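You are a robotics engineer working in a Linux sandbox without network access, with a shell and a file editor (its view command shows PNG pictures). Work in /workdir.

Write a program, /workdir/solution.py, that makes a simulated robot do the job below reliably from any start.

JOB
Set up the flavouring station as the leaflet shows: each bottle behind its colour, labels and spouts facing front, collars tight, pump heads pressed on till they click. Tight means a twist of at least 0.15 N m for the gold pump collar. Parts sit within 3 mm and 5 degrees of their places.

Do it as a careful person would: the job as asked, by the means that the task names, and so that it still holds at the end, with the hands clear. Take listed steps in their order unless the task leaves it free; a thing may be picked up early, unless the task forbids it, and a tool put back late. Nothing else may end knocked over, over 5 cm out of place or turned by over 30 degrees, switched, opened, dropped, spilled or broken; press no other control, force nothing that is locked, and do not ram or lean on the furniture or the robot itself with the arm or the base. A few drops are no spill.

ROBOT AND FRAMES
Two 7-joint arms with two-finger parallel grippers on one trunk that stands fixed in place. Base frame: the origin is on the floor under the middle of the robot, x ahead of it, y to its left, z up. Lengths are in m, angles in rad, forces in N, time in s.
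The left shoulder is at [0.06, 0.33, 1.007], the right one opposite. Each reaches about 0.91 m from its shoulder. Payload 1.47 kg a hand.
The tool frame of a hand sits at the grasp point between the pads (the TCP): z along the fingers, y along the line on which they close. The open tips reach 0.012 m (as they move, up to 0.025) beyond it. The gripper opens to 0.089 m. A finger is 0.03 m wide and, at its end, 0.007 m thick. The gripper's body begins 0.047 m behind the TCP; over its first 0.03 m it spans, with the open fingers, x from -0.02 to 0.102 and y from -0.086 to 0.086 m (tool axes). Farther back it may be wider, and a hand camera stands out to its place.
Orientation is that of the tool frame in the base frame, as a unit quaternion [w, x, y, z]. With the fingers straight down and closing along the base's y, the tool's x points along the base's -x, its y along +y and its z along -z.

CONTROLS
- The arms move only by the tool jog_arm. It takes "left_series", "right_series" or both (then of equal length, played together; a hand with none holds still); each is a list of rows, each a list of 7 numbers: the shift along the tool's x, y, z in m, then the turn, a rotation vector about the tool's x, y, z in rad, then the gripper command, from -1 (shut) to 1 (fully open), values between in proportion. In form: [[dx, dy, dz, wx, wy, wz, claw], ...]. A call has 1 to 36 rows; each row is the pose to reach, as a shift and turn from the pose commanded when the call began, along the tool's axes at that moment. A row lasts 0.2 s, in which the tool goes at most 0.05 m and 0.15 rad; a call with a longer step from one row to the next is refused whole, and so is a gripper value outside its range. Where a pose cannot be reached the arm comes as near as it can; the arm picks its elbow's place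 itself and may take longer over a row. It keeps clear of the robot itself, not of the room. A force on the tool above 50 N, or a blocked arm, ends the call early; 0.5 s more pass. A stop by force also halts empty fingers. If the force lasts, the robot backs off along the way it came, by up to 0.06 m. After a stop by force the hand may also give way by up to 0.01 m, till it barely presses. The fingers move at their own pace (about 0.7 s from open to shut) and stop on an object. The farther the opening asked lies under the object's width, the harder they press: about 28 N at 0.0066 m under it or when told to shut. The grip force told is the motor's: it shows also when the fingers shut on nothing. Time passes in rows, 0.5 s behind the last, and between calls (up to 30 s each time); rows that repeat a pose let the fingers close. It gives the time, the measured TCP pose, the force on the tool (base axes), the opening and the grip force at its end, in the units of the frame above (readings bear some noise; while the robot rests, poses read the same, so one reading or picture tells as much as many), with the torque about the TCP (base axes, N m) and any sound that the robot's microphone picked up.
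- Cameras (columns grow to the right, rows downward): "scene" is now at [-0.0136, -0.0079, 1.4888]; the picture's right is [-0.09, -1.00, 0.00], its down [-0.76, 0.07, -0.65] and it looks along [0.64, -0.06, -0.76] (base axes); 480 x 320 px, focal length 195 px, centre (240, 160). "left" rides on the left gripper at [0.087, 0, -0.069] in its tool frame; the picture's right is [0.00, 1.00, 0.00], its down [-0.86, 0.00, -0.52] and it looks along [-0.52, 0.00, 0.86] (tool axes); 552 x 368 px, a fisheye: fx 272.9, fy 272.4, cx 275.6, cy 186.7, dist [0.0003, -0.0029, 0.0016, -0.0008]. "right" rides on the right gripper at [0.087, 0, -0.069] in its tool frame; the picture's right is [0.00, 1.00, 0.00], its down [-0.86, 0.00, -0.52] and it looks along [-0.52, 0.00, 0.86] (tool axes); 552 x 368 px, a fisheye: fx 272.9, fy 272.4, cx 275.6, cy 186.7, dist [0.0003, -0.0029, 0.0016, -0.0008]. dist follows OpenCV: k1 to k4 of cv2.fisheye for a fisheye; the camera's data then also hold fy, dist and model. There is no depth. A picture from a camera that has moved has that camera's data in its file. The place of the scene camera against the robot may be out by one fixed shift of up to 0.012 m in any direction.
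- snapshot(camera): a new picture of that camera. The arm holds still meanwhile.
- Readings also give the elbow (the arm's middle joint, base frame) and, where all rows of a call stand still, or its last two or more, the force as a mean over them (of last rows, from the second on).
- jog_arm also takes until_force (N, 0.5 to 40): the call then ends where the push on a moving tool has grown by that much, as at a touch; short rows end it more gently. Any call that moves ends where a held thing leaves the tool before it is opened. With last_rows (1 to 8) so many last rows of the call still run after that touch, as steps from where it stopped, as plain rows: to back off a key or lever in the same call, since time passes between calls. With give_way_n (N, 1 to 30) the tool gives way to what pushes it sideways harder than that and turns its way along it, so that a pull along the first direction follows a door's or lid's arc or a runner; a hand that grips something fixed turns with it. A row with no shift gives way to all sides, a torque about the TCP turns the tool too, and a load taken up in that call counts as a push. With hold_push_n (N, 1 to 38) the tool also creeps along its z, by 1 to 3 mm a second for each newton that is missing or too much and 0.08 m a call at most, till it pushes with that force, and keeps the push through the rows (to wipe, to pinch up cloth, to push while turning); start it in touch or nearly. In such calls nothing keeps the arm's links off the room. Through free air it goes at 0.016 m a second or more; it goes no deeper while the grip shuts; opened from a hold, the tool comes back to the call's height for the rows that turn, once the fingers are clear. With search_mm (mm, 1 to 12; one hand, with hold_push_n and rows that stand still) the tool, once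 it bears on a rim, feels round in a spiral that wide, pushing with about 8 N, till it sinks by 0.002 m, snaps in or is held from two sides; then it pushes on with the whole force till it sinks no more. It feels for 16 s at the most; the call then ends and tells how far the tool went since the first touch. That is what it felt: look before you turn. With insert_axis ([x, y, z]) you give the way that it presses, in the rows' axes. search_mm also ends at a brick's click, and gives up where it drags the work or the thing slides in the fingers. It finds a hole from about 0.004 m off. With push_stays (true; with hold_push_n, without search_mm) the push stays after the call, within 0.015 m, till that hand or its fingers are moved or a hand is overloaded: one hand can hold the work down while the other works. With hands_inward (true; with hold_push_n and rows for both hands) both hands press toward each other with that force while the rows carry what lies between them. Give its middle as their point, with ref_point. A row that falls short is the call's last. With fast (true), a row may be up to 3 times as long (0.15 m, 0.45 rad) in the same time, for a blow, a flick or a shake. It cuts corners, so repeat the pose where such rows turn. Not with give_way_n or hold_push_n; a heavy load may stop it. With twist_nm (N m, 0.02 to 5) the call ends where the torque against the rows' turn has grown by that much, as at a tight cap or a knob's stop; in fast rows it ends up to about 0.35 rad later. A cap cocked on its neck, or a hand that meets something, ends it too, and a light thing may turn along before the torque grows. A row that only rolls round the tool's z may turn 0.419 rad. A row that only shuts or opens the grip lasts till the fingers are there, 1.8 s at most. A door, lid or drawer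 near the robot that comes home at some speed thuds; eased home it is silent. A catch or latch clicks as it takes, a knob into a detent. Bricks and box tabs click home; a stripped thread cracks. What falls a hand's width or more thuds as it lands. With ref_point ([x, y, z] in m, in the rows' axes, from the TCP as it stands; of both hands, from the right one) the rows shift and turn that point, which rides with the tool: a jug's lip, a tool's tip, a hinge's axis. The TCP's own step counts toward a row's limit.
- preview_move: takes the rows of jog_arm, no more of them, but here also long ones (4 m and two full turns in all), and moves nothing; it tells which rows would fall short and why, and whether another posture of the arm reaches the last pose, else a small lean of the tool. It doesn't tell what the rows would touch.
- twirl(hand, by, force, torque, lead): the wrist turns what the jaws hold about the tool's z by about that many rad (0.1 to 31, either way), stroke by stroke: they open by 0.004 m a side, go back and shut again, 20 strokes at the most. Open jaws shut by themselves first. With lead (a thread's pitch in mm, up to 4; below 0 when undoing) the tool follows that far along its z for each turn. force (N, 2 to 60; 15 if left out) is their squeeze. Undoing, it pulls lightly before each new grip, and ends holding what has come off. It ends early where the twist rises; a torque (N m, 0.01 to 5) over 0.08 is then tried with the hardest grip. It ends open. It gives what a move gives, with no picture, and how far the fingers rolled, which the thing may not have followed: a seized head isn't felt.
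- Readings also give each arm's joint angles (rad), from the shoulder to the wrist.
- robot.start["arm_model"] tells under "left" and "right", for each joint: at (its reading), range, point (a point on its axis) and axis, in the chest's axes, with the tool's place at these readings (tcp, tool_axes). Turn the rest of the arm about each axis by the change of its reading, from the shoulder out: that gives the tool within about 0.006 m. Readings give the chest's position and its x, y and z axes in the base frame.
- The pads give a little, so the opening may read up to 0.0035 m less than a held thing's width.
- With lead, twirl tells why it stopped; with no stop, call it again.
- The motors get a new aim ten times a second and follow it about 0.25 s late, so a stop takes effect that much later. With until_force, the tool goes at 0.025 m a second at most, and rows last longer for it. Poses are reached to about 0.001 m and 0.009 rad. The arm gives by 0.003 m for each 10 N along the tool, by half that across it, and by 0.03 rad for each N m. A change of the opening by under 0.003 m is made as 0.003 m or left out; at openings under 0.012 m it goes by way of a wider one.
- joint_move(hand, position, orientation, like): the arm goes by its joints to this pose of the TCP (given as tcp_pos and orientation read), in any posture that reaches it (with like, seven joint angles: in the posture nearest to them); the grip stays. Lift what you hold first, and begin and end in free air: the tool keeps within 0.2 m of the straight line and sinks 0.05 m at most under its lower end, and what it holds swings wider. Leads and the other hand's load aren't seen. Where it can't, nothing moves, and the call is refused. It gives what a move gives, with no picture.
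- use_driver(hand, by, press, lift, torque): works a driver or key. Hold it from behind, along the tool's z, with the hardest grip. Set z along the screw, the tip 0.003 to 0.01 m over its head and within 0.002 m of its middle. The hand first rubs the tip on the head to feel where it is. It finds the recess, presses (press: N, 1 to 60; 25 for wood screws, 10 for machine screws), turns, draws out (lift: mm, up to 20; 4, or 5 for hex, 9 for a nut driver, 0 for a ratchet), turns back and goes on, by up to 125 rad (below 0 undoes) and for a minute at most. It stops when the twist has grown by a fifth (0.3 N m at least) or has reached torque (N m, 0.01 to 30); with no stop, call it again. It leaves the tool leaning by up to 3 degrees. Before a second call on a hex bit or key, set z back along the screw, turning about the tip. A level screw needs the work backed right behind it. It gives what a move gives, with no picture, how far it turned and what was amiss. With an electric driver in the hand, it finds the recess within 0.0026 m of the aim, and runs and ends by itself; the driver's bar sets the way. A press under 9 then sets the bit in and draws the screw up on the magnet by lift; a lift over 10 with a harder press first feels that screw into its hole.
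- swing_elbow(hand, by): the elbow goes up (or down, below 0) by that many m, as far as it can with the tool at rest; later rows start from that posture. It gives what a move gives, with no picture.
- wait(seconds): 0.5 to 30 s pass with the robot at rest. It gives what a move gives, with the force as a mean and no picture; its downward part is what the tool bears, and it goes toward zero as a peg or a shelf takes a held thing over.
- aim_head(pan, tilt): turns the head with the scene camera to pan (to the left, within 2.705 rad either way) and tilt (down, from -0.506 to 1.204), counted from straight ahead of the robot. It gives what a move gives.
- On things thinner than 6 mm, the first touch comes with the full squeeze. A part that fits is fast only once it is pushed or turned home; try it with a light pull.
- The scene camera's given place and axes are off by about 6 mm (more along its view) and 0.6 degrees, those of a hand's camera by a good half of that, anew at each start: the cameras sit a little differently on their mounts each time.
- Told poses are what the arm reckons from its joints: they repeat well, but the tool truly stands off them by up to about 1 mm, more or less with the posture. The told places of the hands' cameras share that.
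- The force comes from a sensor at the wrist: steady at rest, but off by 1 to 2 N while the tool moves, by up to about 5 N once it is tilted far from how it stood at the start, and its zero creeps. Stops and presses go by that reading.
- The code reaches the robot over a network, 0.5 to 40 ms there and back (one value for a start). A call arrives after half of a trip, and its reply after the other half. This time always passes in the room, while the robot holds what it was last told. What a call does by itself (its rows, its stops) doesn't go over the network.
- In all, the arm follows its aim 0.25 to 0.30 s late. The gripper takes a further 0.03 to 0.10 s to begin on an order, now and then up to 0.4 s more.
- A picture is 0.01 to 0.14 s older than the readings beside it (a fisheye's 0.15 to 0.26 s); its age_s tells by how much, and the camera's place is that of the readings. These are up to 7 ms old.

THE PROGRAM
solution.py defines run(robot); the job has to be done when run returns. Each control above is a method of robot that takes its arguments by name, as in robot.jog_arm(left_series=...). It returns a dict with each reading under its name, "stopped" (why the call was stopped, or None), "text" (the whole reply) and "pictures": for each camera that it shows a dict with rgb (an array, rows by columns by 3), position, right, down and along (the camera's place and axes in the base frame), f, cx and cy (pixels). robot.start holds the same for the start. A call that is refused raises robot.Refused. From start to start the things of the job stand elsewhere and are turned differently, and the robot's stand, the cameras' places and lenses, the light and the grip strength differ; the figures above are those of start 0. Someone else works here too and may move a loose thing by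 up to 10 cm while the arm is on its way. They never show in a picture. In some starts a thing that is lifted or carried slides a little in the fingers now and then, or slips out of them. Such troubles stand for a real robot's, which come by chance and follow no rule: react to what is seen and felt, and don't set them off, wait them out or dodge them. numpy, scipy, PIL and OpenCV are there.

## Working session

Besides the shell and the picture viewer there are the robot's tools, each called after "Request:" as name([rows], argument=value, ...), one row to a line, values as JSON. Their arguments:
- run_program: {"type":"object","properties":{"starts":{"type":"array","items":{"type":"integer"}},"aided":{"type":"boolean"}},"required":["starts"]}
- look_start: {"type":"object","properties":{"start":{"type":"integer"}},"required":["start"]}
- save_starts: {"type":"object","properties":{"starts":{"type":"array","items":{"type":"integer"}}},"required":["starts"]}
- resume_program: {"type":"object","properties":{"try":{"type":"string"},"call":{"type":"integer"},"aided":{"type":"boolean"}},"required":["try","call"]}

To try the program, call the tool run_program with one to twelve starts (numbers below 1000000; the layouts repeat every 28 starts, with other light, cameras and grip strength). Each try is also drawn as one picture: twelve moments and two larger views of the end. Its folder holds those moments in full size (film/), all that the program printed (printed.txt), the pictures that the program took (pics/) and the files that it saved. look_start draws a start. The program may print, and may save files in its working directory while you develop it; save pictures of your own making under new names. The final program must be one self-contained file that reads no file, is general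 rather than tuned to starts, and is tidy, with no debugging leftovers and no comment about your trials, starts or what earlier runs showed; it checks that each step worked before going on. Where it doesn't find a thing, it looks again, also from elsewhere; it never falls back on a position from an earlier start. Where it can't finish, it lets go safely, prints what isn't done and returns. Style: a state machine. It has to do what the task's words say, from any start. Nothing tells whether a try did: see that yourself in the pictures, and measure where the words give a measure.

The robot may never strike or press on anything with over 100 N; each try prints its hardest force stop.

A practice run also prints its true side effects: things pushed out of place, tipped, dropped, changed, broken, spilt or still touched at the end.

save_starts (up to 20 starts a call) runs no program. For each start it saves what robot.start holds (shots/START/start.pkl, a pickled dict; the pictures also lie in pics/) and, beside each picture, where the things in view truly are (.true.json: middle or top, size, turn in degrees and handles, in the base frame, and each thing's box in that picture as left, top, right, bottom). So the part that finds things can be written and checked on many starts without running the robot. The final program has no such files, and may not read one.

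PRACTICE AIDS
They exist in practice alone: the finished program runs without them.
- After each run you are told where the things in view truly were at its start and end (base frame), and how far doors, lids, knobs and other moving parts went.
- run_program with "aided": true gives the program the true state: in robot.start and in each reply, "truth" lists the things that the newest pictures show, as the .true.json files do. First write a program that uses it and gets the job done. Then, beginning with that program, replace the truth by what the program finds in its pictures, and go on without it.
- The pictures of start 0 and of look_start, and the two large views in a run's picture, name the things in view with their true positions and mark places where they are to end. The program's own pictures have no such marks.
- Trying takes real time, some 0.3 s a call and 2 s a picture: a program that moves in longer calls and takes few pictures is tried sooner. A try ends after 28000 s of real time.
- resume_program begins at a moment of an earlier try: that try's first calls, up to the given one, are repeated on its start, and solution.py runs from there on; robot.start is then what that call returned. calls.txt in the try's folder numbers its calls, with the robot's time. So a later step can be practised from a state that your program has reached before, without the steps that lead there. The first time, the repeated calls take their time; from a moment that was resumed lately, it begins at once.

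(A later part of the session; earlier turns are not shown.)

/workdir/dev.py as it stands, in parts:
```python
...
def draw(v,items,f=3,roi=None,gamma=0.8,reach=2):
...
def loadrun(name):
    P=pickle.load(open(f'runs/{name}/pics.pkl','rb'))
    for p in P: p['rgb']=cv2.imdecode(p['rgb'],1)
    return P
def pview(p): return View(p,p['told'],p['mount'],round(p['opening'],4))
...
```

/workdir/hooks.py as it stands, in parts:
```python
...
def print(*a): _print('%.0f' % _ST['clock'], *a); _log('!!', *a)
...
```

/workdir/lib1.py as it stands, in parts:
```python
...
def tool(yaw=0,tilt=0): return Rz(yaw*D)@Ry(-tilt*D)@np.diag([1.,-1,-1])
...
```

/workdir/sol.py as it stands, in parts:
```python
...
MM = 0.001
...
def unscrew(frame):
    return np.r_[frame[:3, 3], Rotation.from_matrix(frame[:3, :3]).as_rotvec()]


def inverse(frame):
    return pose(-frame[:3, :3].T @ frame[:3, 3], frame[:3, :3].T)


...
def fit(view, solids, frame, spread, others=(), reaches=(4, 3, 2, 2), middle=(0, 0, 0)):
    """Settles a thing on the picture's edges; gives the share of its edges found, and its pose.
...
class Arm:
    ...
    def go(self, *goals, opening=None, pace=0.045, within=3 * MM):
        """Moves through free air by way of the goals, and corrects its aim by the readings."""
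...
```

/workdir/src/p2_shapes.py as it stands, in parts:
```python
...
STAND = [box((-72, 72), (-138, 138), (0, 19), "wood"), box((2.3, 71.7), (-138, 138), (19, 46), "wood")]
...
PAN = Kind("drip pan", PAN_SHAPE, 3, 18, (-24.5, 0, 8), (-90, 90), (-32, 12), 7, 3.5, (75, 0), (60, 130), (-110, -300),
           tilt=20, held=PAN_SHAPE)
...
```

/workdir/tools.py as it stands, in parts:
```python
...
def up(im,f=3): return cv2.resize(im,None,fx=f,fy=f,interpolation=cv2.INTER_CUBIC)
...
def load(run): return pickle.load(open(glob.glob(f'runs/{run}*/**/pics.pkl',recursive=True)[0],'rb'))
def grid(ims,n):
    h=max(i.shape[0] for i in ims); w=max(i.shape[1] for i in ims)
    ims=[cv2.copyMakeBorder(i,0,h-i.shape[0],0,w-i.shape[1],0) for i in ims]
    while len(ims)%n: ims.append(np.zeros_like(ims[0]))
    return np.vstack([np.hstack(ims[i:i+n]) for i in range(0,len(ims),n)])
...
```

```bash
cd /workdir
grep -v "^  #" runs/013_start7/log.txt | grep -v "^[A-Z]" | cut -c1-150 | grep -E "placed|height|!!|target" | head -80
```

```text
  target [0. 0. 0.] 
  height 1.6
  placed drip pan [-3.1  1.6 -3.2] dyaw 1.0 tilt 0.0/7 seen [-0.8 -4.5  4.8] [ 1.5 -0.9 -0. ]
  target [0.3 1.2 0. ] 
  height -0.7
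  placed grate [-0.  -0.1  2.3] dyaw -179.9 tilt 0.0/0 seen [-0.8  1.1 -1.4] [ 0.   0.1 -0.1]
  target [0. 0. 0.] 
  height 0.4
  placed orange bottle [-0.1  0.7 -0.2] dyaw 0.1 tilt 0.0/0 seen [-0.8 -1.1 -1.8] [-1.2  1.1 -0.7]
  target [0. 0. 0.] 
  height 0.7
  placed green bottle [-0.5  1.1 -0.2] dyaw -0.9 tilt 0.0/0 seen [-1.2 -0.7 -1.7] [-0.8  0.9  0.8]
  target [0. 0. 0.] 
  height 0.4
  placed red bottle [ 0.3  2.2 -0.2] dyaw 0.2 tilt 0.0/0 seen [-0.3 -0.8 -3.3] [-0.2  0.8  0.6]
  target [0. 0. 0.] 
  height 1.0
  placed blue bottle [ 0.2  1.3 -0.2] dyaw -0.9 tilt 0.0/0 seen [-1.2  1.1  1.8] [0.4 0.5 0.9]
  target [0. 0. 0.] 
!! insert: the right hand does not reach its goal
  target [0. 0. 0.] 
!! insert: the right hand does not reach its goal
  target [0. 0. 0.] 
  height 1.1
  placed pump [-0.7  2.2 -0.2] dyaw -26.0 tilt 0.0/0 seen [ 0.8 -1.8  1.2] [-0.7 -0.4  0. ]
  target [0. 0. 0.] 
  height 0.2
  placed pump [-0.2  1.4 -0.2] dyaw -23.8 tilt 0.0/0 seen [-0.6 -1.2  1. ] [-0.3 -0.1  0. ]
  target [0. 0. 0.] 
  height -0.0
  placed pump [-0.9  1.4 -0.2] dyaw -24.8 tilt 0.0/0 seen [-0.1 -0.9  1.3] [-0.2 -0.1 -0. ]
  target [0. 0. 0.] 
  height 1.0
  placed pump [-1.8  0.3 -0.2] dyaw -25.0 tilt 0.0/0 seen [ 1.4 -0.7  1.7] [-0.4 -0.2 -0. ]
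  target [-0.4 -0.5  0. ] [-0.6  2.  -0.2] dyaw -26.0 tilt 0.0/0
  height 0.8
  placed collar [-0.8  1.   0.4] dyaw 35.0 tilt 0.0/0 seen [-0.2  0.4  2.8] [ 0.  -0.3 -0. ]
  target [-0.9  0.6  0. ] [ 0.1  1.8 -0.2] dyaw -23.9 tilt 0.0/0
  height 1.8
  placed collar [0.3 1.  0.4] dyaw 32.1 tilt 0.0/0 seen [-0.   0.2  2.1] [ 0.2 -0.3 -0. ]
  target [-0.2 -0.7  0. ] [ 0.3  2.1 -0.2] dyaw -24.8 tilt 0.0/0
  height 1.1
  placed collar [-0.5  1.2  0.4] dyaw 29.1 tilt 0.0/0 seen [-0.5 -0.3  4. ] [-0.7 -0.5  0. ]
  target [-0.2 -0.1  0. ] [ 0.2  1.2 -0.2] dyaw -24.9 tilt 0.0/0
!! insert: the collar catches 8 mm above its place
  target [ 0.6 -0.8  0. ] [-0.1  2.  -0.2] dyaw -21.9 tilt 0.0/0
  height 2.5
  placed collar [-0.6  1.   0.4] dyaw 21.1 tilt 0.0/0 seen [-0.6  0.2  3.7] [0.2 0.1 0. ]
  target [0. 1. 0.] [ 0.1  1.6 -0.2] dyaw -26.1 tilt 0.0/0
!! insert: the head catches 4 mm above its place
!! locate: the head is not where it was
  target [-0.7  1.   0. ] [-0.4  2.2 -0.2] dyaw -27.0 tilt 0.0/0
  height 1.5
  placed head [-1.   2.3 -1.2] dyaw -1.1 tilt 0.0/0 seen [ 1.5  0.3 -1.6] [-0.5 -0.8 -1.2]
  target [-0.   0.6  0. ] [-0.   1.6 -0.2] dyaw -20.9 tilt 0.0/0
  height 0.6
  placed head [ -1.  -65.1  -1.2] dyaw -1.1 tilt 0.0/0 seen [-0.2  0.8  2.4] [-0.7 -0.3  1.8]
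  target [ 0.8 -0.5  0. ] [ 0.6  1.  -0.2] dyaw -19.9 tilt 0.0/0
  height 1.1
  placed head [  -1.  -130.4   -1.2] dyaw -0.9 tilt 0.0/0 seen [0.1 0.2 4.1] [-0.3 -0.3  1.2]
  target [-0.2  0.2  0. ] [ 0.9  1.5 -0.2] dyaw -17.9 tilt 0.0/0
  height 1.8
  placed head [  -0.7 -195.5   -1.2] dyaw -1.0 tilt 0.0/0 seen [ 0.6 -0.   1.4] [ 0.3 -0.8  0.8]
```

```bash
cd /workdir; sed -n '/^INSERT/,$p' runs/013_start12/log.txt | cut -c1-260 | head -40; grep -n -B14 -m1 '!!' runs/013_start3/log.txt | cut -c1-330
```

```text
INSERT ('drip pan', None)
  #49 125.9 jog_ r n=7  [686.   97.3 810.7] F [-1.   1.2 -1.2] T -0.10 -0.10 -0.10 op 2.9 J [ 3.  -1.6 -1.7  1.  -1.1  1.  -0.8]   right joints allow a turn about the tool's z of=[3.84, -2.269]
  #50 127.8 jog_ r n=11 {'until_force': 3.5} [686.1  97.3 805.2] F [-1.1  1.2 -0.2] T -0.11 -0.13 -0.09 op 3.2 J [ 3.  -1.6 -1.7  1.  -1.1  1.  -0.8] stopped in row  right joints allow a turn about the tool's z of=[3.84, -2.269] stopped in row 7 (right hand)=t
  #51 129.8 jog_ r n=7  [686.   99.3 808.2] F [-1.   0.9 -1. ] T -0.08 -0.09 -0.10 op 2.9 J [ 3.  -1.6 -1.7  1.  -1.1  1.  -0.8]   right joints allow a turn about the tool's z of=[3.84, -2.269]
  #52 131.6 jog_ r n=9 {'until_force': 3.5} [686.   99.1 805. ] F [-0.9  1.1 -0.4] T -0.09 -0.12 -0.08 op 3.2 J [ 3.  -1.6 -1.7  1.  -1.1  1.  -0.8] stopped in row  right joints allow a turn about the tool's z of=[3.84, -2.269] stopped in row 6 (right hand)=th
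  #53 133.5 jog_ r n=7  [686.4  95.6 808.4] F [-1.1  1.1 -1. ] T -0.11 -0.11 -0.11 op 2.9 J [ 3.  -1.6 -1.7  1.  -1.1  1.  -0.8]   right joints allow a turn about the tool's z of=[3.84, -2.269]
  #54 134.5 jog_ r n=2  [686.2  96.2 808.2] F [-1.1  1.3 -1.1] T -0.13 -0.11 -0.10 op 2.9 J [ 3.  -1.6 -1.7  1.  -1.1  1.  -0.8]   right joints allow a turn about the tool's z of=[3.84, -2.269]
  #55 136.1 jog_ r n=9 {'until_force': 3.5} [686.5  96.4 805.3] F [-1.   0.9 -0.2] T -0.06 -0.13 -0.07 op 3.2 J [ 3.  -1.6 -1.7  1.  -1.1  1.  -0.8] stopped in row  right joints allow a turn about the tool's z of=[3.84, -2.269] stopped in row 5 (right hand)=th
  #56 138.1 jog_ r n=7  [687.5  97.4 807.8] F [-1.1  1.  -1.2] T -0.09 -0.10 -0.11 op 2.9 J [ 3.  -1.6 -1.7  1.  -1.1  1.  -0.8]   right joints allow a turn about the tool's z of=[3.84, -2.269]
  #57 139.8 jog_ r n=9 {'until_force': 3.5} [687.4  97.3 805.1] F [-1.1  0.8 -0.4] T -0.04 -0.12 -0.08 op 3.2 J [ 3.  -1.6 -1.7  1.  -1.1  1.  -0.8] stopped in row  right joints allow a turn about the tool's z of=[3.84, -2.269] stopped in row 6 (right hand)=th
  #58 141.8 jog_ r n=7  [684.9  97.6 808.8] F [-1.1  1.3 -1.2] T -0.11 -0.10 -0.10 op 2.9 J [ 3.  -1.6 -1.7  1.  -1.1  1.  -0.8]   right joints allow a turn about the tool's z of=[3.84, -2.269]
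  #59 143.4 jog_ r n=9 {'until_force': 3.5} [685.3  97.5 805.2] F [-0.9  0.9 -0.2] T -0.05 -0.11 -0.06 op 3.2 J [ 3.  -1.6 -1.7  1.  -1.1  1.  -0.8] stopped in row  right joints allow a turn about the tool's z of=[3.84, -2.269] stopped in row 5 (right hand)=th
  #60 145.4 jog_ r n=7  [687.1  98.1 808.2] F [-1.   1.1 -1.2] T -0.09 -0.09 -0.09 op 2.9 J [ 3.  -1.6 -1.7  1.  -1.1  1.  -0.8]   right joints allow a turn about the tool's z of=[3.84, -2.269]
  #61 146.3 jog_ r n=2  [687.   98.5 808.3] F [-1.   1.  -1.1] T -0.10 -0.10 -0.10 op 2.9 J [ 3.  -1.6 -1.7  1.  -1.1  1.  -0.8]   right joints allow a turn about the tool's z of=[3.84, -2.269]
  #62 148.0 jog_ r n=9 {'until_force': 3.5} [687.2  98.4 805.3] F [-1.1  0.9 -0.1] T -0.09 -0.12 -0.07 op 3.2 J [ 3.  -1.6 -1.7  1.  -1.1  1.  -0.8] stopped in row  right joints allow a turn about the tool's z of=[3.84, -2.269] stopped in row 5 (right hand)=th
  #63 149.9 jog_ r n=7  [685.2  96.8 807.8] F [-1.   1.1 -1. ] T -0.11 -0.09 -0.09 op 2.9 J [ 3.  -1.6 -1.7  1.  -1.1  1.  -0.8]   right joints allow a turn about the tool's z of=[3.84, -2.269]
  #64 151.7 jog_ r n=9 {'until_force': 3.5} [685.3  97.1 804.8] F [-1.2  1.1  0.2] T -0.13 -0.12 -0.08 op 3.2 J [ 3.  -1.6 -1.7  1.  -1.1  1.  -0.8] stopped in row  right joints allow a turn about the tool's z of=[3.84, -2.269] stopped in row 6 (right hand)=th
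  #65 153.7 jog_ r n=7  [685.3  98.1 807.7] F [-1.   1.1 -1.1] T -0.11 -0.09 -0.09 op 2.9 J [ 3.  -1.6 -1.7  1.  -1.1  1.  -0.8]   right joints allow a turn about the tool's z of=[3.84, -2.269]
  #66 155.2 jog_ r n=9 {'until_force': 3.5} [685.4  98.3 805.3] F [-1.   1.1 -0.3] T -0.09 -0.13 -0.10 op 3.2 J [ 3.  -1.6 -1.7  1.  -1.   1.  -0.8] stopped in row  right joints allow a turn about the tool's z of=[3.84, -2.269] stopped in row 5 (right hand)=th
  #67 157.2 jog_ r n=7  [687.3  96.2 807.8] F [-1.1  1.2 -1.1] T -0.12 -0.11 -0.10 op 2.9 J [ 3.  -1.6 -1.7  1.  -1.1  1.  -0.8]   right joints allow a turn about the tool's z of=[3.84, -2.269]
  #68 158.9 jog_ r n=9 {'until_force': 3.5} [687.8  96.5 805.4] F [-1.   1.1 -0.2] T -0.08 -0.13 -0.07 op 3.2 J [ 3.  -1.6 -1.7  1.  -1.1  1.  -0.8] stopped in row  right joints allow a turn about the tool's z of=[3.84, -2.269] stopped in row 6 (right hand)=th
  #69 160.8 jog_ r n=7  [688.1  96.8 808.5] F [-1.2  1.  -1.2] T -0.08 -0.12 -0.11 op 2.9 J [ 3.  -1.6 -1.7  1.  -1.   1.  -0.8]   right joints allow a turn about the tool's z of=[3.84, -2.269]
  #70 161.8 jog_ r n=2  [688.7  97.7 808.3] F [-1.2  0.9 -1.2] T -0.08 -0.11 -0.10 op 2.9 J [ 3.  -1.6 -1.7  1.  -1.   1.  -0.8]   right joints allow a turn about the tool's z of=[3.84, -2.269]
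  #71 162.8 jog_ r n=2  [689.1  97.2 808.2] F [-1.1  1.  -1.1] T -0.10 -0.10 -0.10 op 2.9 J [ 3.  -1.6 -1.7  1.  -1.   1.  -0.8]   right joints allow a turn about the tool's z of=[3.84, -2.269]
  #72 164.4 jog_ r n=9 {'until_force': 3.5} [689.3  97.2 805.1] F [-1.1  0.8 -0.2] T -0.06 -0.13 -0.09 op 3.2 J [ 3.  -1.6 -1.7  1.  -1.   1.  -0.8] stopped in row  right joints allow a turn about the tool's z of=[3.84, -2.269] stopped in row 6 (right hand)=th
  #73 166.4 jog_ r n=7  [687.4  98.8 808.4] F [-1.1  1.1 -1.2] T -0.10 -0.10 -0.10 op 2.9 J [ 3.  -1.6 -1.7  1.  -1.   1.  -0.8]   right joints allow a turn about the tool's z of=[3.84, -2.269]
  #74 167.4 jog_ r n=2  [688.6  99.4 807.8] F [-1.   1.1 -1.3] T -0.09 -0.11 -0.10 op 2.9 J [ 3.  -1.6 -1.7  1.  -1.   1.  -0.8]   right joints allow a turn about the tool's z of=[3.84, -2.269]
  #75 168.4 jog_ r n=2  [688.5  99.1 808.3] F [-1.2  0.9 -1.2] T -0.07 -0.11 -0.10 op 2.9 J [ 3.1 -1.6 -1.7  1.  -1.   1.  -0.8]   right joints allow a turn about the tool's z of=[3.84, -2.269]
  #76 170.1 jog_ r n=9 {'until_force': 3.5} [687.7  99.5 805.2] F [-0.9  1.1 -0.1] T -0.10 -0.11 -0.08 op 3.2 J [ 3.  -1.6 -1.7  1.  -1.   1.  -0.8] stopped in row  right joints allow a turn about the tool's z of=[3.84, -2.269] stopped in row 6 (right hand)=th
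  #77 172.1 jog_ r n=7  [686.4 100.1 808.7] F [-1.   1.1 -1.1] T -0.10 -0.10 -0.09 op 2.9 J [ 3.  -1.6 -1.7  1.  -1.1  1.  -0.8]   right joints allow a turn about the tool's z of=[3.84, -2.269]
  #78 173.0 jog_ r n=2  [686.4 100.1 808.6] F [-0.9  0.9 -1.2] T -0.07 -0.09 -0.08 op 2.9 J [ 3.  -1.6 -1.7  1.  -1.1  1.  -0.8]   right joints allow a turn about the tool's z of=[3.84, -2.269]
  #79 174.0 jog_ r n=2  [686.4 100.  808.4] F [-1.1  0.9 -1.1] T -0.08 -0.11 -0.11 op 2.9 J [ 3.  -1.6 -1.7  1.  -1.   1.  -0.8]   right joints allow a turn about the tool's z of=[3.84, -2.269]
  #80 175.7 jog_ r n=9 {'until_force': 3.5} [686.4  99.6 805. ] F [-1.2  0.6 -0.3] T -0.03 -0.13 -0.09 op 3.2 J [ 3.  -1.6 -1.7  1.  -1.   1.  -0.8] stopped in row  right joints allow a turn about the tool's z of=[3.84, -2.269] stopped in row 6 (right hand)=th
  #81 177.6 jog_ r n=7  [684.   99.2 808.6] F [-1.1  1.1 -1.1] T -0.10 -0.11 -0.10 op 2.9 J [ 3.  -1.6 -1.7  1.  -1.1  1.  -0.8]   right joints allow a turn about the tool's z of=[3.84, -2.269]
  #82 179.6 jog_ r n=9 {'until_force': 3.5} [684.   99.3 802.7] F [-1.2  1.2  0.2] T -0.13 -0.12 -0.11 op 3.2 J [ 3.  -1.6 -1.7  1.  -1.1  1.  -0.8] stopped in row  right joints allow a turn about the tool's z of=[3.84, -2.269] stopped in row 7 (right hand)=th
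  height 3.0
RELEASE ('drip pan', None)
  #83 180.8 jog_ r n=2  [684.   99.3 802.7] F [-1.1  0.9 -0.4] T -0.08 -0.13 -0.11 op 18.0 J [ 3.  -1.6 -1.7  1.  -1.1  1.  -0.8]   right joints allow a turn about the tool's z of=[3.84, -2.269]
  #84 182.6 jog_ r n=12  [684.2  98.8 924.2] F [-1.4  1.  -0.6] T -0.07 -0.14 -0.12 op 18.0 J [ 3.1 -1.4 -1.6  0.9 -1.   1.2 -0.8]   right hand out of reach, approached as far as the arm can=row 6 (row 6: joint 1 at its end (1 is at the shoulder); short by 0.0
  #85 183.9 jog_ r n=4  [684.4  38.6 932.8] F [-1.3  0.8 -0.5] T -0.05 -0.15 -0.12 op 18.0 J [ 2.9 -1.4 -1.6  1.1 -1.   1.2 -0.8]   right joints allow a turn about the tool's z of=[4.189, -2.269]
314-  #175 370.8 jog_ r n=10 {'until_force': 6} [ 710.6 -194.   898.5] F [ 0.1 -0.2  0.1] T 0.00 0.02 0.00 op 40.0 J [ 2.1 -1.5 -1.6  2.  -2.4  1.   1.1]   right joints allow a turn about the tool's z of=[2.269, -5.585]
315-  #176 372.2 jog_ r n=2  [ 710.6 -194.   898.5] F [ 0.1 -0.2  0. ] T 0.01 0.00 0.00 op 16.0 J [ 2.1 -1.5 -1.6  2.  -2.3  1.   1.1]   right joints allow a turn about the tool's z of=[2.269, -5.585]
316-  #177 374.1 jog_ r n=7  [ 710.3 -193.9  953.5] F [ 0.2 -0.1 -0.3] T -0.02 0.01 -0.03 op 16.0 J [ 2.1 -1.4 -1.5  2.  -2.2  1.   1.1]   right joints allow a turn about the tool's z of=[2.269, -5.236]
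317-BRING ('pump', 'orange')
318-  #178 378.7 jog_ r n=20  [ 710.5  146.6 1044.8] F [ 0.1 -0.2 -0.1] T -0.02 0.01 0.00 op 16.0 J [ 3.  -1.4 -1.4  1.3 -1.9  0.9  0.6]   right joints allow a turn about the tool's z of=[2.443, -3.665]
319-  #179 pic 32
320-  share 0.95
321-  stand [ 0.1 -0.8  0.1] dyaw 0.0 tilt 0.0/0
322-  hold [-0.4 -0.3 -0.2] dyaw -28.2 tilt 0.0/0
323-  target [0. 0. 0.] 
324-INSERT ('pump', 'orange')
325-  #180 380.3 jog_ r n=10  [ 733.3  145.8 1045. ] F [ 0.2 -0.5 -0.3] T 0.03 0.00 0.04 op 16.0 J [ 3.1 -1.3 -1.6  1.1 -1.8  0.8  0.5]   right hand out of reach, approached as far as the arm can=row 4 (row 4: joint 1 at its end (1 is at the shoulder); short by 0.007 m and 0.0 rad) right joints allow a turn about the tool's z of
326-  #181 381.1 jog_ r n=3  [ 734.6  144.4 1045.2] F [ 0.1 -0.1 -0.1] T -0.02 0.01 -0.02 op 16.0 J [ 3.1 -1.3 -1.6  1.1 -1.8  0.8  0.5]   right hand out of reach, approached as far as the arm can=row 1 (row 1: joint 1 at its end (1 is at the shoulder); short by 0.017 m and 0.0 rad) right joints allow a turn about the tool's z o
327-  #182 381.8 jog_ r n=3  [ 735.8  143.4 1045. ] F [ 0.1 -0.2 -0.1] T -0.02 0.02 -0.01 op 16.0 J [ 3.1 -1.3 -1.6  1.1 -1.8  0.8  0.5]   right hand out of reach, approached as far as the arm can=row 1 (row 1: joint 1 at its end (1 is at the shoulder); short by 0.017 m and 0.0 rad) right joints allow a turn about the tool's z o
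328:!! insert: the right hand does not reach its goal
```

```bash
cd /workdir; python3 - <<'E'
import pickle
s=pickle.load(open('shots/0/start.pkl','rb'))
for h in ('left','right'):
    m=s['arm_model'][h]
    for k,v in m.items(): print(h,k,v)
print([k for k in s])
E
sed -n '1,/^INSERT/p' runs/013_start12/log.txt | grep "^  #.* r n" | sed -E 's/F \[.*op/op/; s/right joints allow.*//' | cut -c1-250; sed -n '/#85 /,$p' runs/013_start12/log.txt | sed -E 's/right joints allow[^]]*\]//' | cut -c1-420 | head -12
```

```text
left at [0.67265, -0.32481, -0.25918, 2.08637, -0.08325, 1.37096, -2.69845]
left range [[-3.05433, 3.05433], [-2.02458, 2.05949], [-3.05433, 3.05433], [-0.05236, 3.15905], [-3.05433, 3.05433], [-1.65806, 3.10669], [-3.05433, 3.05433]]
left point [[0.06, 0.33, 0.0], [0.06, 0.33, 0.0], [-0.0131, 0.3883, 0.2777], [0.0329, 0.3688, 0.2939], [0.3528, 0.2242, 0.3015], [0.3528, 0.2242, 0.3015], [0.4214, 0.1916, 0.2044]]
left axis [[0.0, 0.0, -1.0], [0.6231, 0.7822, 0.0], [0.2496, -0.1988, -0.9477], [0.4123, 0.9074, -0.0818], [-0.8854, 0.4202, 0.1988], [0.4287, 0.9035, -0.0002], [0.0003, 0.0001, 1.0]]
left slides [False, False, False, False, False, False, False]
left tcp [0.4213, 0.1916, 0.0547]
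left tool_axes [[-1.0, 0.0, 0.0003], [0.0, 1.0, -0.0001], [-0.0003, -0.0001, -1.0]]
right at [1.11195, -0.50423, -0.42813, 2.04081, -0.20176, 1.56573, -2.40838]
right range [[-3.05433, 3.05433], [-2.02458, 2.05949], [-3.05433, 3.05433], [-0.05236, 3.15905], [-3.05433, 3.05433], [-1.65806, 3.10669], [-3.05433, 3.05433]]
right point [[0.06, -0.33, 0.0], [0.06, -0.33, 0.0], [-0.0027, -0.4569, 0.2565], [0.0354, -0.4291, 0.2796], [0.3006, -0.2113, 0.3539], [0.3006, -0.2113, 0.3539], [0.3571, -0.1604, 0.2569]]
right axis [[0.0, 0.0, 1.0], [-0.8966, 0.4429, 0.0], [-0.214, -0.4331, 0.8756], [-0.6547, 0.7288, 0.2006], [0.7433, 0.669, -0.0047], [-0.669, 0.7433, 0.0001], [0.0002, 0.0003, -1.0]]
right slides [False, False, False, False, False, False, False]
right tcp [0.3571, -0.1604, 0.1071]
right tool_axes [[-1.0, 0.0004, -0.0002], [0.0004, 1.0, 0.0003], [0.0002, 0.0003, -1.0]]
['stopped', 'text', 'clock', 'left_tcp_pos', 'left_orientation', 'left_wrist_force', 'left_ft_torque', 'left_opening', 'left_grasp_force', 'left_joint angles', 'left_elbow', 'right_tcp_pos', 'right_orientation', 'right_wrist_force', 'right_ft_torque', 'right_opening', 'right_grasp_force', 'right_joint angles', 'right_elbow', 'chest position', 'chest axes', 'head pan, tilt', 'pictures', 'arm_model']
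  #3 6.5 jog_ r n=5  [ 495.9  -97.6 1100. ] op 88.9 J [ 0.2  0.1  0.3  1.6 -0.   1.5 -2.6]   
  #4 9.8 join r n=0  [ 400.2 -480.3 1079.9] op 88.9 J [-0.1 -0.7 -0.3  2.5 -0.   1.  -0.4]  
  #15 37.6 jog_ r n=21  [621.1 114.4 943.2] op 88.9 J [-1.7 -0.8  2.2  1.6 -0.3  0.4  1.2]   
  #17 39.9 jog_ r n=8  [657.3  77.6 956.9] op 88.9 J [-2.3 -0.5  2.9  1.7 -0.1  0.2  0.3]   
  #19 41.9 jog_ r n=7  [671.   38.1 950.4] op 88.9 J [-2.5 -0.5  3.   1.7  1.   0.4 -1.3]   
  #21 48.7 jog_ r n=24  [ 399.9 -480.9 1078.5] op 88.9 J [-2.7  1.   2.5  2.4 -0.5  1.1  0. ]   
  #22 53.8 join r n=0  [ 400.2 -479.6 1080.2] op 88.9 J [-0.1 -0.7 -0.3  2.4 -0.   1.  -0.4]  
  #23 57.0 jog_ r n=13  [ 621.9 -204.4 1080.2] op 88.9 J [-0.1 -0.1  0.3  2.2 -0.2  0.3  0.3]   
  #24 62.4 jog_ r n=24 {'until_force': 8} [ 621.3 -204.9  963.2] op 88.9 J [-0.2  0.1  0.3  2.3 -1.1  0.   1.1]   
  #25 63.6 jog_ r n=3  [ 621.2 -204.7  962.9] op 88.9 J [-0.2  0.1  0.3  2.3 -1.1  0.   1.1]   
  #27 68.7 jog_ r n=18  [ 400.5 -480.1 1079.9] op 88.9 J [-0.2 -0.7 -0.3  2.5 -0.   1.  -0.4]   
  #33 94.9 jog_ r n=11  [ 541.2 -205.  1079.8] op 88.9 J [-0.  -0.4  0.3  2.5  0.   0.3  0.1]   
  #34 100.3 jog_ r n=24 {'until_force': 8} [ 541.2 -205.7  963.6] op 88.9 J [-0.3 -0.2  0.6  2.7 -0.1 -0.1  0.3]   
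  #35 101.4 jog_ r n=3  [ 541.3 -205.6  963.8] op 88.9 J [-0.4 -0.2  0.6  2.7 -0.1 -0.1  0.3]   
  #37 107.5 jog_ r n=16  [ 624.  -311.4  963.4] op 88.9 J [ 2.  -0.8 -1.8  1.6 -0.2  1.2 -1.5]   
  #38 109.8 jog_ r n=9 {'until_force': 8} [ 624.2 -310.9  919.2] op 88.9 J [ 2.  -0.9 -1.9  1.7 -0.2  1.1 -1.5]   
  #39 111.0 jog_ r n=3  [ 624.2 -310.8  919.6] op 88.9 J [ 2.  -0.9 -1.9  1.7 -0.2  1.1 -1.5]   
  #41 113.3 jog_ r n=8  [ 624.  -251.6  803.5] op 18.0 J [ 2.2 -1.  -2.1  1.8 -0.3  0.8 -1.5]   
  #42 114.7 jog_ r n=4 {'until_force': 6} [ 623.6 -251.   789.3] op 18.0 J [ 2.2 -1.  -2.1  1.8 -0.3  0.8 -1.5]   
  #43 115.9 jog_ r n=2  [ 623.7 -251.9  789.2] op 2.9 J [ 2.2 -1.  -2.1  1.8 -0.3  0.8 -1.5]   
  #44 117.2 jog_ r n=4  [ 624.2 -251.5  809.2] op 2.9 J [ 2.2 -1.  -2.   1.8 -0.3  0.8 -1.4]   
  #45 121.4 jog_ r n=18  [608.  101.4 829.3] op 2.9 J [ 3.  -1.  -2.2  1.5 -0.4  0.6 -0.9]   
  #47 123.8 jog_ r n=8  [685.5 101.1 811.3] op 2.9 J [ 3.1 -1.6 -1.7  1.  -1.1  1.  -0.8]   
  #85 183.9 jog_ r n=4  [684.4  38.6 932.8] F [-1.3  0.8 -0.5] T -0.05 -0.15 -0.12 op 18.0 J [ 2.9 -1.4 -1.6  1.1 -1.   1.2 -0.8]   
VERIFY ('drip pan', None)
  #86 pic 13
  share 0.88
  stand [ 0.6 -2.1 -0.3] dyaw -0.0 tilt 0.0/0
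  share 0.83
  placed drip pan [-0.4 -0.  -3.4] dyaw -0.0 tilt 0.0/1 seen [-1.2  1.4 -2.2] [-1.4  0.  -0.1]
CHOOSE ('grate', None)
  #87 185.7 jog_ r n=26  [ 684.    37.9 1073.8] F [-1.   1.2 -0.6] T -0.09 -0.13 -0.11 op 88.9 J [ 3.1 -1.1 -1.6  0.7 -0.7  1.4 -0.8]   right hand out of reach, approached as far as the arm can=row 5 (row 5: joint 1 at its end (1 is at the shoulder); short by 0.006 m and 0.0 rad) 
  #88 190.5 jog_ r n=19  [ 435.5 -418.2 1078.6] F [ 0.4 -0.2  0.6] T -0.02 0.09 -0.02 op 88.9 J [ 0.9 -1.1 -0.8  2.4 -0.8  1.3  0.3] stopped in row 18 (right hand): the arm was blocked; the commanded pose is now the measured one   the right upper arm leant on something, up to 41 N= hardest press of base, trunk or arm so far=40 N stops so far=1 stopped in row 18 (right hand)=the arm was blocked; the commanded pose is 
!! choose: the right hand was stopped: stopped in row 18 (right hand): the arm was blocked; the commanded pose is now the measured one
RECOVER ('grate', None)
```

View /workdir/runs/013_start12/film.png

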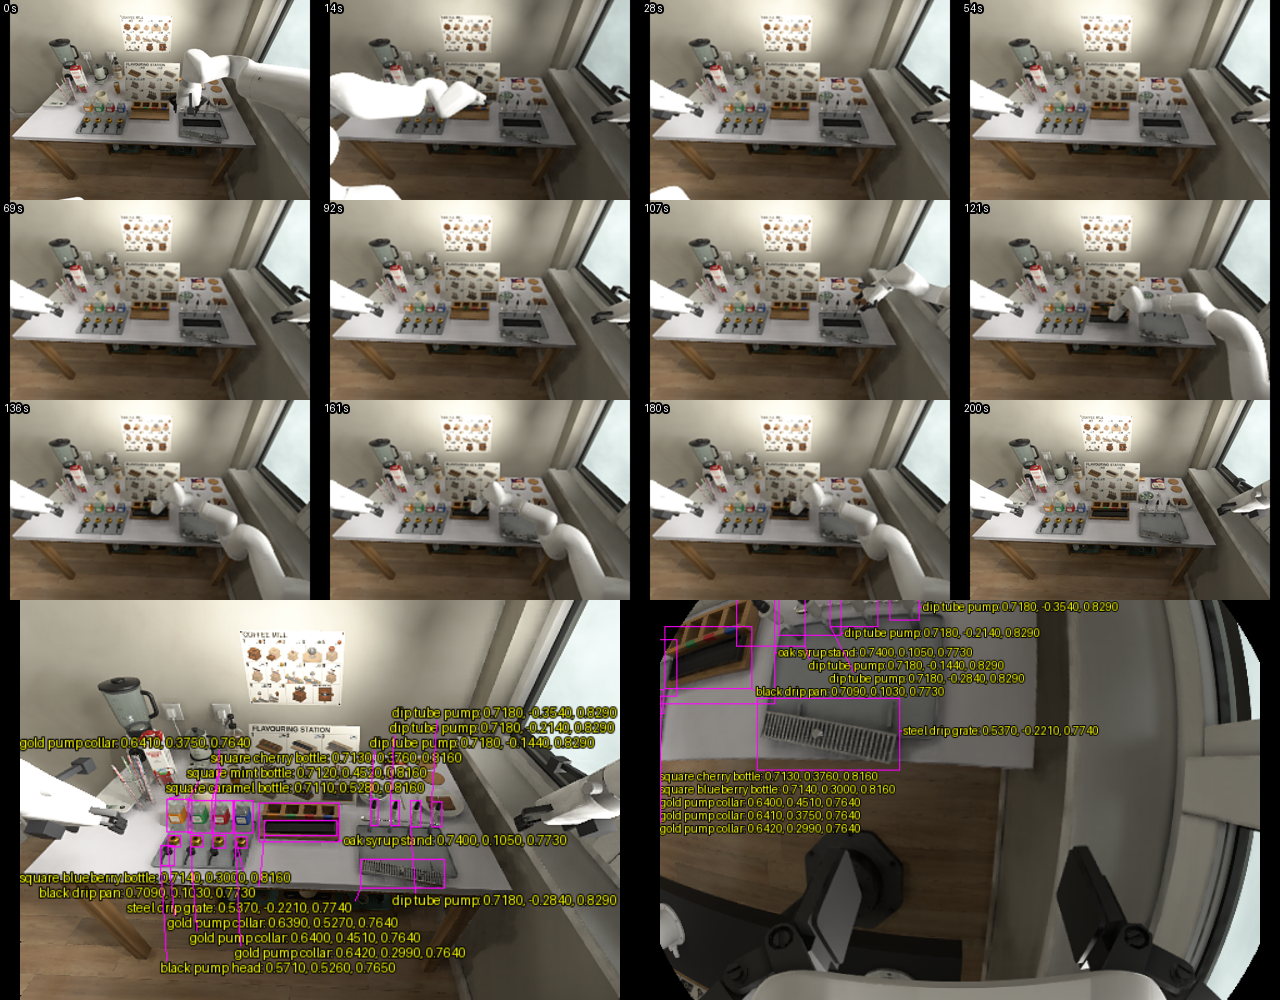

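```bash
cd /workdir; cat > lg.sh <<'E'
#!/bin/sh
# lg.sh run from-pattern nlines
sed -E "s/(left|right) joints allow[^]]*\]//; s/stopped in row [0-9]+ \((left|right) hand\)=.*//; s/ +/ /g; s/'//g" runs/$1/log.txt | awk -v p="$2" -v k="${4:-1}" '$0~p{c++} c>=k' | head -${3:-40} | cut -c1-${W:-200}
E
chmod +x lg.sh; ./lg.sh 013_start3 '^BRING' 42; echo; ./lg.sh 013_start7 '^BRING' 30
```

```text
BRING (drip pan, None)
 #47 122.8 jog_ r n=17 [608.3 57.9 831.3] F [-0.2 -0.1 -0.6] T 0.00 -0.03 -0.01 op 2.8 J [ 3. -0.9 -2.2 1.5 -0.4 0.7 -0.8] 
 #48 pic 11
 share 0.94
 stand [ 1.2 -2.7 0.1] dyaw -0.3 tilt 0.0/0
 hold0 [-0.2 -0.5 -0.7] dyaw -0.1 tilt 0.3/1
 share 1.00
 hold [-0.2 -2. 0.1] dyaw 0.2 tilt 0.8/1
 #49 125.1 jog_ r n=8 [684.8 57.3 813. ] F [-0.2 -0.2 -0.9] T 0.03 -0.02 0.00 op 2.8 J [ 3.1 -1.3 -2. 1. -0.8 1. -0.8] 
 #50 pic 12
 share 0.91
 stand [ 0.2 -2.2 0.1] dyaw -0.1 tilt 0.0/0
 hold0 [ 0.5 -2.1 0.2] dyaw -0.2 tilt 0.2/0
 share 0.95
 hold [-1.5 -0.8 -1.4] dyaw -0.1 tilt 0.0/0
 target [0. 0. 0.] 
INSERT (drip pan, None)
 #51 127.2 jog_ r n=7 [685.6 56.2 810.6] F [-0.1 0. -0.9] T 0.00 -0.01 0.02 op 2.8 J [ 3.1 -1.3 -2. 1. -0.8 1. -0.8] 
 #52 129.1 jog_ r n=11 {until_force: 3.5} [686.4 56.7 804.1] F [-0.1 -0.4 0.1] T 0.15 -0.04 0.01 op 2.8 J [ 3.1 -1.3 -2. 1. -0.8 1. -0.8] stopped in row 
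 #53 131.1 jog_ r n=7 [685.8 56.6 807.2] F [-0.1 -0.1 -0.7] T 0.00 0.00 0.01 op 2.8 J [ 3.1 -1.3 -2. 1. -0.8 1. -0.8] 
 #54 132.0 jog_ r n=2 [684.4 57.5 807.2] F [-0.1 -0.2 -0.6] T 0.01 -0.01 0.00 op 2.8 J [ 3.1 -1.3 -2. 1. -0.8 1. -0.8] 
 #55 133.0 jog_ r n=2 [685.2 57.9 806.7] F [-0.1 0.1 -0.7] T -0.02 -0.01 0.00 op 2.8 J [ 3.1 -1.4 -1.9 1. -0.9 1.1 -0.8] 
 #56 135.0 jog_ r n=8 {until_force: 3.5} [685.5 58.1 801.8] F [-0.3 -0.2 0.4] T 0.03 -0.07 0.02 op 3.2 J [ 3.1 -1.4 -1.9 1. -0.9 1.1 -0.8] stopped in row 
 height 2.5
RELEASE (drip pan, None)
 #57 136.2 jog_ r n=2 [685.5 57.9 801.5] F [ 0. -0.2 0. ] T 0.02 -0.02 0.00 op 18.0 J [ 3.1 -1.4 -1.9 1. -0.9 1.1 -0.8] 
 #58 137.7 jog_ r n=12 [685.3 57.5 897.7] F [ 0.1 -0.1 -0.1] T 0.00 0.00 0.01 op 18.0 J [ 3.1 -1.4 -1.6 0.9 -1.1 1.3 -0.7] right hand out of reach, approached as far as the arm can=row 5 (row 5: joint
 #59 139.2 jog_ r n=4 [685.1 -2.3 931.7] F [ 0.1 -0.1 -0.1] T 0.00 -0.01 0.02 op 18.0 J [ 2.9 -1.3 -1.6 1.1 -1.1 1.4 -0.8] 
VERIFY (drip pan, None)
 #60 pic 13
 share 0.87
 stand [-0.5 -0.8 0.1] dyaw 0.1 tilt 0.0/0
 share 0.71
 placed drip pan [-2.5 -0.8 -3. ] dyaw 1.1 tilt 0.0/7 seen [-0.4 -7.5 13.2] [ 0.5 -1. -0.2]
CHOOSE (grate, None)
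 #61 140.8 jog_ r n=25 [ 684.6 -2.3 1039.7] F [-0.3 -0.1 -0.1] T 0.01 -0.05 0.00 op 88.8 J [ 3.1 -1.1 -1.6 0.7 -0.9 1.6 -0.8] right hand out of reach, approached as far as the arm can=row 4 (row 4: jo
 #62 144.9 jog_ r n=18 [ 399.3 -479.4 1080.7] F [ 0.1 0.1 -0.3] T -0.03 -0.01 0.00 op 88.8 J [ 0.9 -1.3 -0.8 2.4 -0.9 1.4 0.3] 
 #63 147.5 jog_ r n=10 [ 492.4 -220.2 1079.4] F [0. 0. 0.] T -0.02 -0.02 -0.01 op 88.8 J [ 1.3 -0.8 -0.8 2.4 -1. 1. 0.8] 
 #64 152.5 jog_ r n=22 {until_force: 8} [ 492.5 -220.5 973.2] F [ 0. -0.3 0.1] T -0.01 0.00 0.02 op 88.8 J [ 1.3 -0.7 -1. 2.6 -1.2 0.7 1. ] 
 #65 153.6 jog_ r n=3 [ 492.6 -220.4 973.4] F [ 0. -0.1 0.2] T -0.02 -0.01 0.00 op 88.8 J [ 1.3 -0.7 -1. 2.6 -1.2 0.7 1. ] 
 #66 pic 14
 cpu choose 6.1

BRING (drip pan, None)
 #45 120.5 jog_ r n=16 [608.6 11.3 829.9] F [-0.1 0. -0.7] T 0.00 0.02 0.01 op 2.9 J [ 2.9 -0.9 -2.3 1.6 -0.4 0.8 -0.9] 
 #46 pic 11
 share 0.91
 stand [ 0.3 -0. -0.1] dyaw -0.1 tilt 0.0/0
 hold0 [-0.6 2.7 -0.3] dyaw 0.0 tilt 0.2/0
 share 0.98
 hold [-0.8 0.1 1. ] dyaw 0.1 tilt 0.7/0
 #47 122.9 jog_ r n=8 [683.9 14.1 812. ] F [-0.1 -0.1 -0.6] T 0.00 0.02 0.01 op 2.9 J [ 3.1 -1.1 -2.2 1.1 -0.6 1. -0.9] 
 #48 pic 12
 share 0.84
 stand [-0.3 0.2 -0.1] dyaw 0.0 tilt 0.0/0
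 hold0 [-0.8 0.5 0.4] dyaw -0.2 tilt 0.2/1
 share 0.96
 hold [-2.3 0.9 -1.5] dyaw 0.1 tilt 0.6/1
 target [0. 0. 0.] 
INSERT (drip pan, None)
 #49 125.0 jog_ r n=7 [685.6 13.3 809.4] F [-0.1 -0.3 -0.6] T 0.03 0.02 0.01 op 2.9 J [ 3.1 -1.2 -2.2 1.1 -0.6 1. -0.9] 
 #50 125.9 jog_ r n=2 [684.1 14.4 809.5] F [-0.1 -0.2 -0.6] T 0.02 0.02 0.00 op 2.9 J [ 3.1 -1.2 -2.2 1.1 -0.6 1. -0.9] 
 #51 126.9 jog_ r n=2 [685.3 13.5 810. ] F [-0.1 0.2 -0.5] T -0.05 0.02 0.01 op 2.9 J [ 3.1 -1.2 -2.2 1.1 -0.6 1. -0.9] 
 #52 129.5 jog_ r n=11 {until_force: 3.5} [685.4 13.9 800.2] F [ 0.3 -0.1 1. ] T 0.04 -0.04 0.03 op 3.1 J [ 3.1 -1.2 -2.2 1.1 -0.6 1. -0.9] stopped in row 
 height 1.6
RELEASE (drip pan, None)
 #53 130.6 jog_ r n=2 [685.2 14. 799.9] F [ 0.2 -0.1 -0.1] T 0.00 0.04 0.02 op 17.9 J [ 3.1 -1.2 -2.2 1.1 -0.6 1. -0.9] 
 #54 133.6 jog_ r n=12 [684.7 -45.7 930.1] F [ 0.3 -0.4 0.1] T 0.03 0.05 0.02 op 17.9 J [ 2.9 -1.1 -1.9 1.1 -0.7 1.3 -0.9] 
VERIFY (drip pan, None)
 #55 pic 13
 share 0.91
 stand [-1.1 1.6 -0.1] dyaw 0.0 tilt 0.0/0
 share 0.84
```

```bash
cd /workdir; ./lg.sh 013_start12 '^BRING' 18; cat > t8.py <<'E'
from dev import *
ims=[]
for r in ('013_start12','013_start7'):
    P=loadrun(r); p=P[12]; v=pview(p); C=inverse(v.camera)
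    held=v.tool@p['in_hand']
    sh,F=fit(v,STAND,p['stand'],(2,2,.5,.02,.02,1),[(PAN.solids,held)])
    sh2,H=fit(v,PAN.solids,held,(0.3, 2, .5, 2, 0.2, 0.3),reaches=(6,4,3,2),middle=np.multiply(PAN.pinch,MM))
    ims.append(draw(v,[(STAND,C@F,[(PAN.solids,C@H)]),(PAN.solids,C@H,[])],f=2.5.__int__()+0,roi=(180,0,500,330),gamma=.6))
    print(unscrew(inverse(held)@H)*[1e3,1e3,1e3,57,57,57])
cv2.imwrite('v/a.png',up(grid(ims,2),1.4))
E
python3 t8.py
```

```text
BRING (drip pan, None)
 #45 121.4 jog_ r n=18 [608. 101.4 829.3] F [-1.1 1.1 -1.1] T -0.10 -0.12 -0.10 op 2.9 J [ 3. -1. -2.2 1.5 -0.4 0.6 -0.9] 
 #46 pic 11
 share 0.89
 stand [ 1.8 -2. -0.3] dyaw 0.1 tilt 0.0/0
 hold0 [ 0.6 -0.5 -1.1] dyaw 0.2 tilt 0.1/0
 share 1.00
 hold [ 0.8 -1.3 -0. ] dyaw 0.2 tilt 0.0/0
 #47 123.8 jog_ r n=8 [685.5 101.1 811.3] F [-0.8 1.2 -1.2] T -0.11 -0.08 -0.07 op 2.9 J [ 3.1 -1.6 -1.7 1. -1.1 1. -0.8] 
 #48 pic 12
 share 0.88
 stand [ 1. -1.7 -0.3] dyaw 0.1 tilt 0.0/0
 hold0 [ 0.2 -1.6 3.1] dyaw 0.0 tilt 0.1/1
 share 0.95
 hold [-1.9 1.4 0.2] dyaw -0.3 tilt 1.8/1
 target [0. 0. 0.] 
INSERT (drip pan, None)
 #49 125.9 jog_ r n=7 [686. 97.3 810.7] F [-1. 1.2 -1.2] T -0.10 -0.10 -0.10 op 2.9 J [ 3. -1.6 -1.7 1. -1.1 1. -0.8] 
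[-2.22  2.81 -2.91 -1.6   0.23 -0.28]
[-1.63  0.44 -1.93  0.51  0.17  0.28]
```

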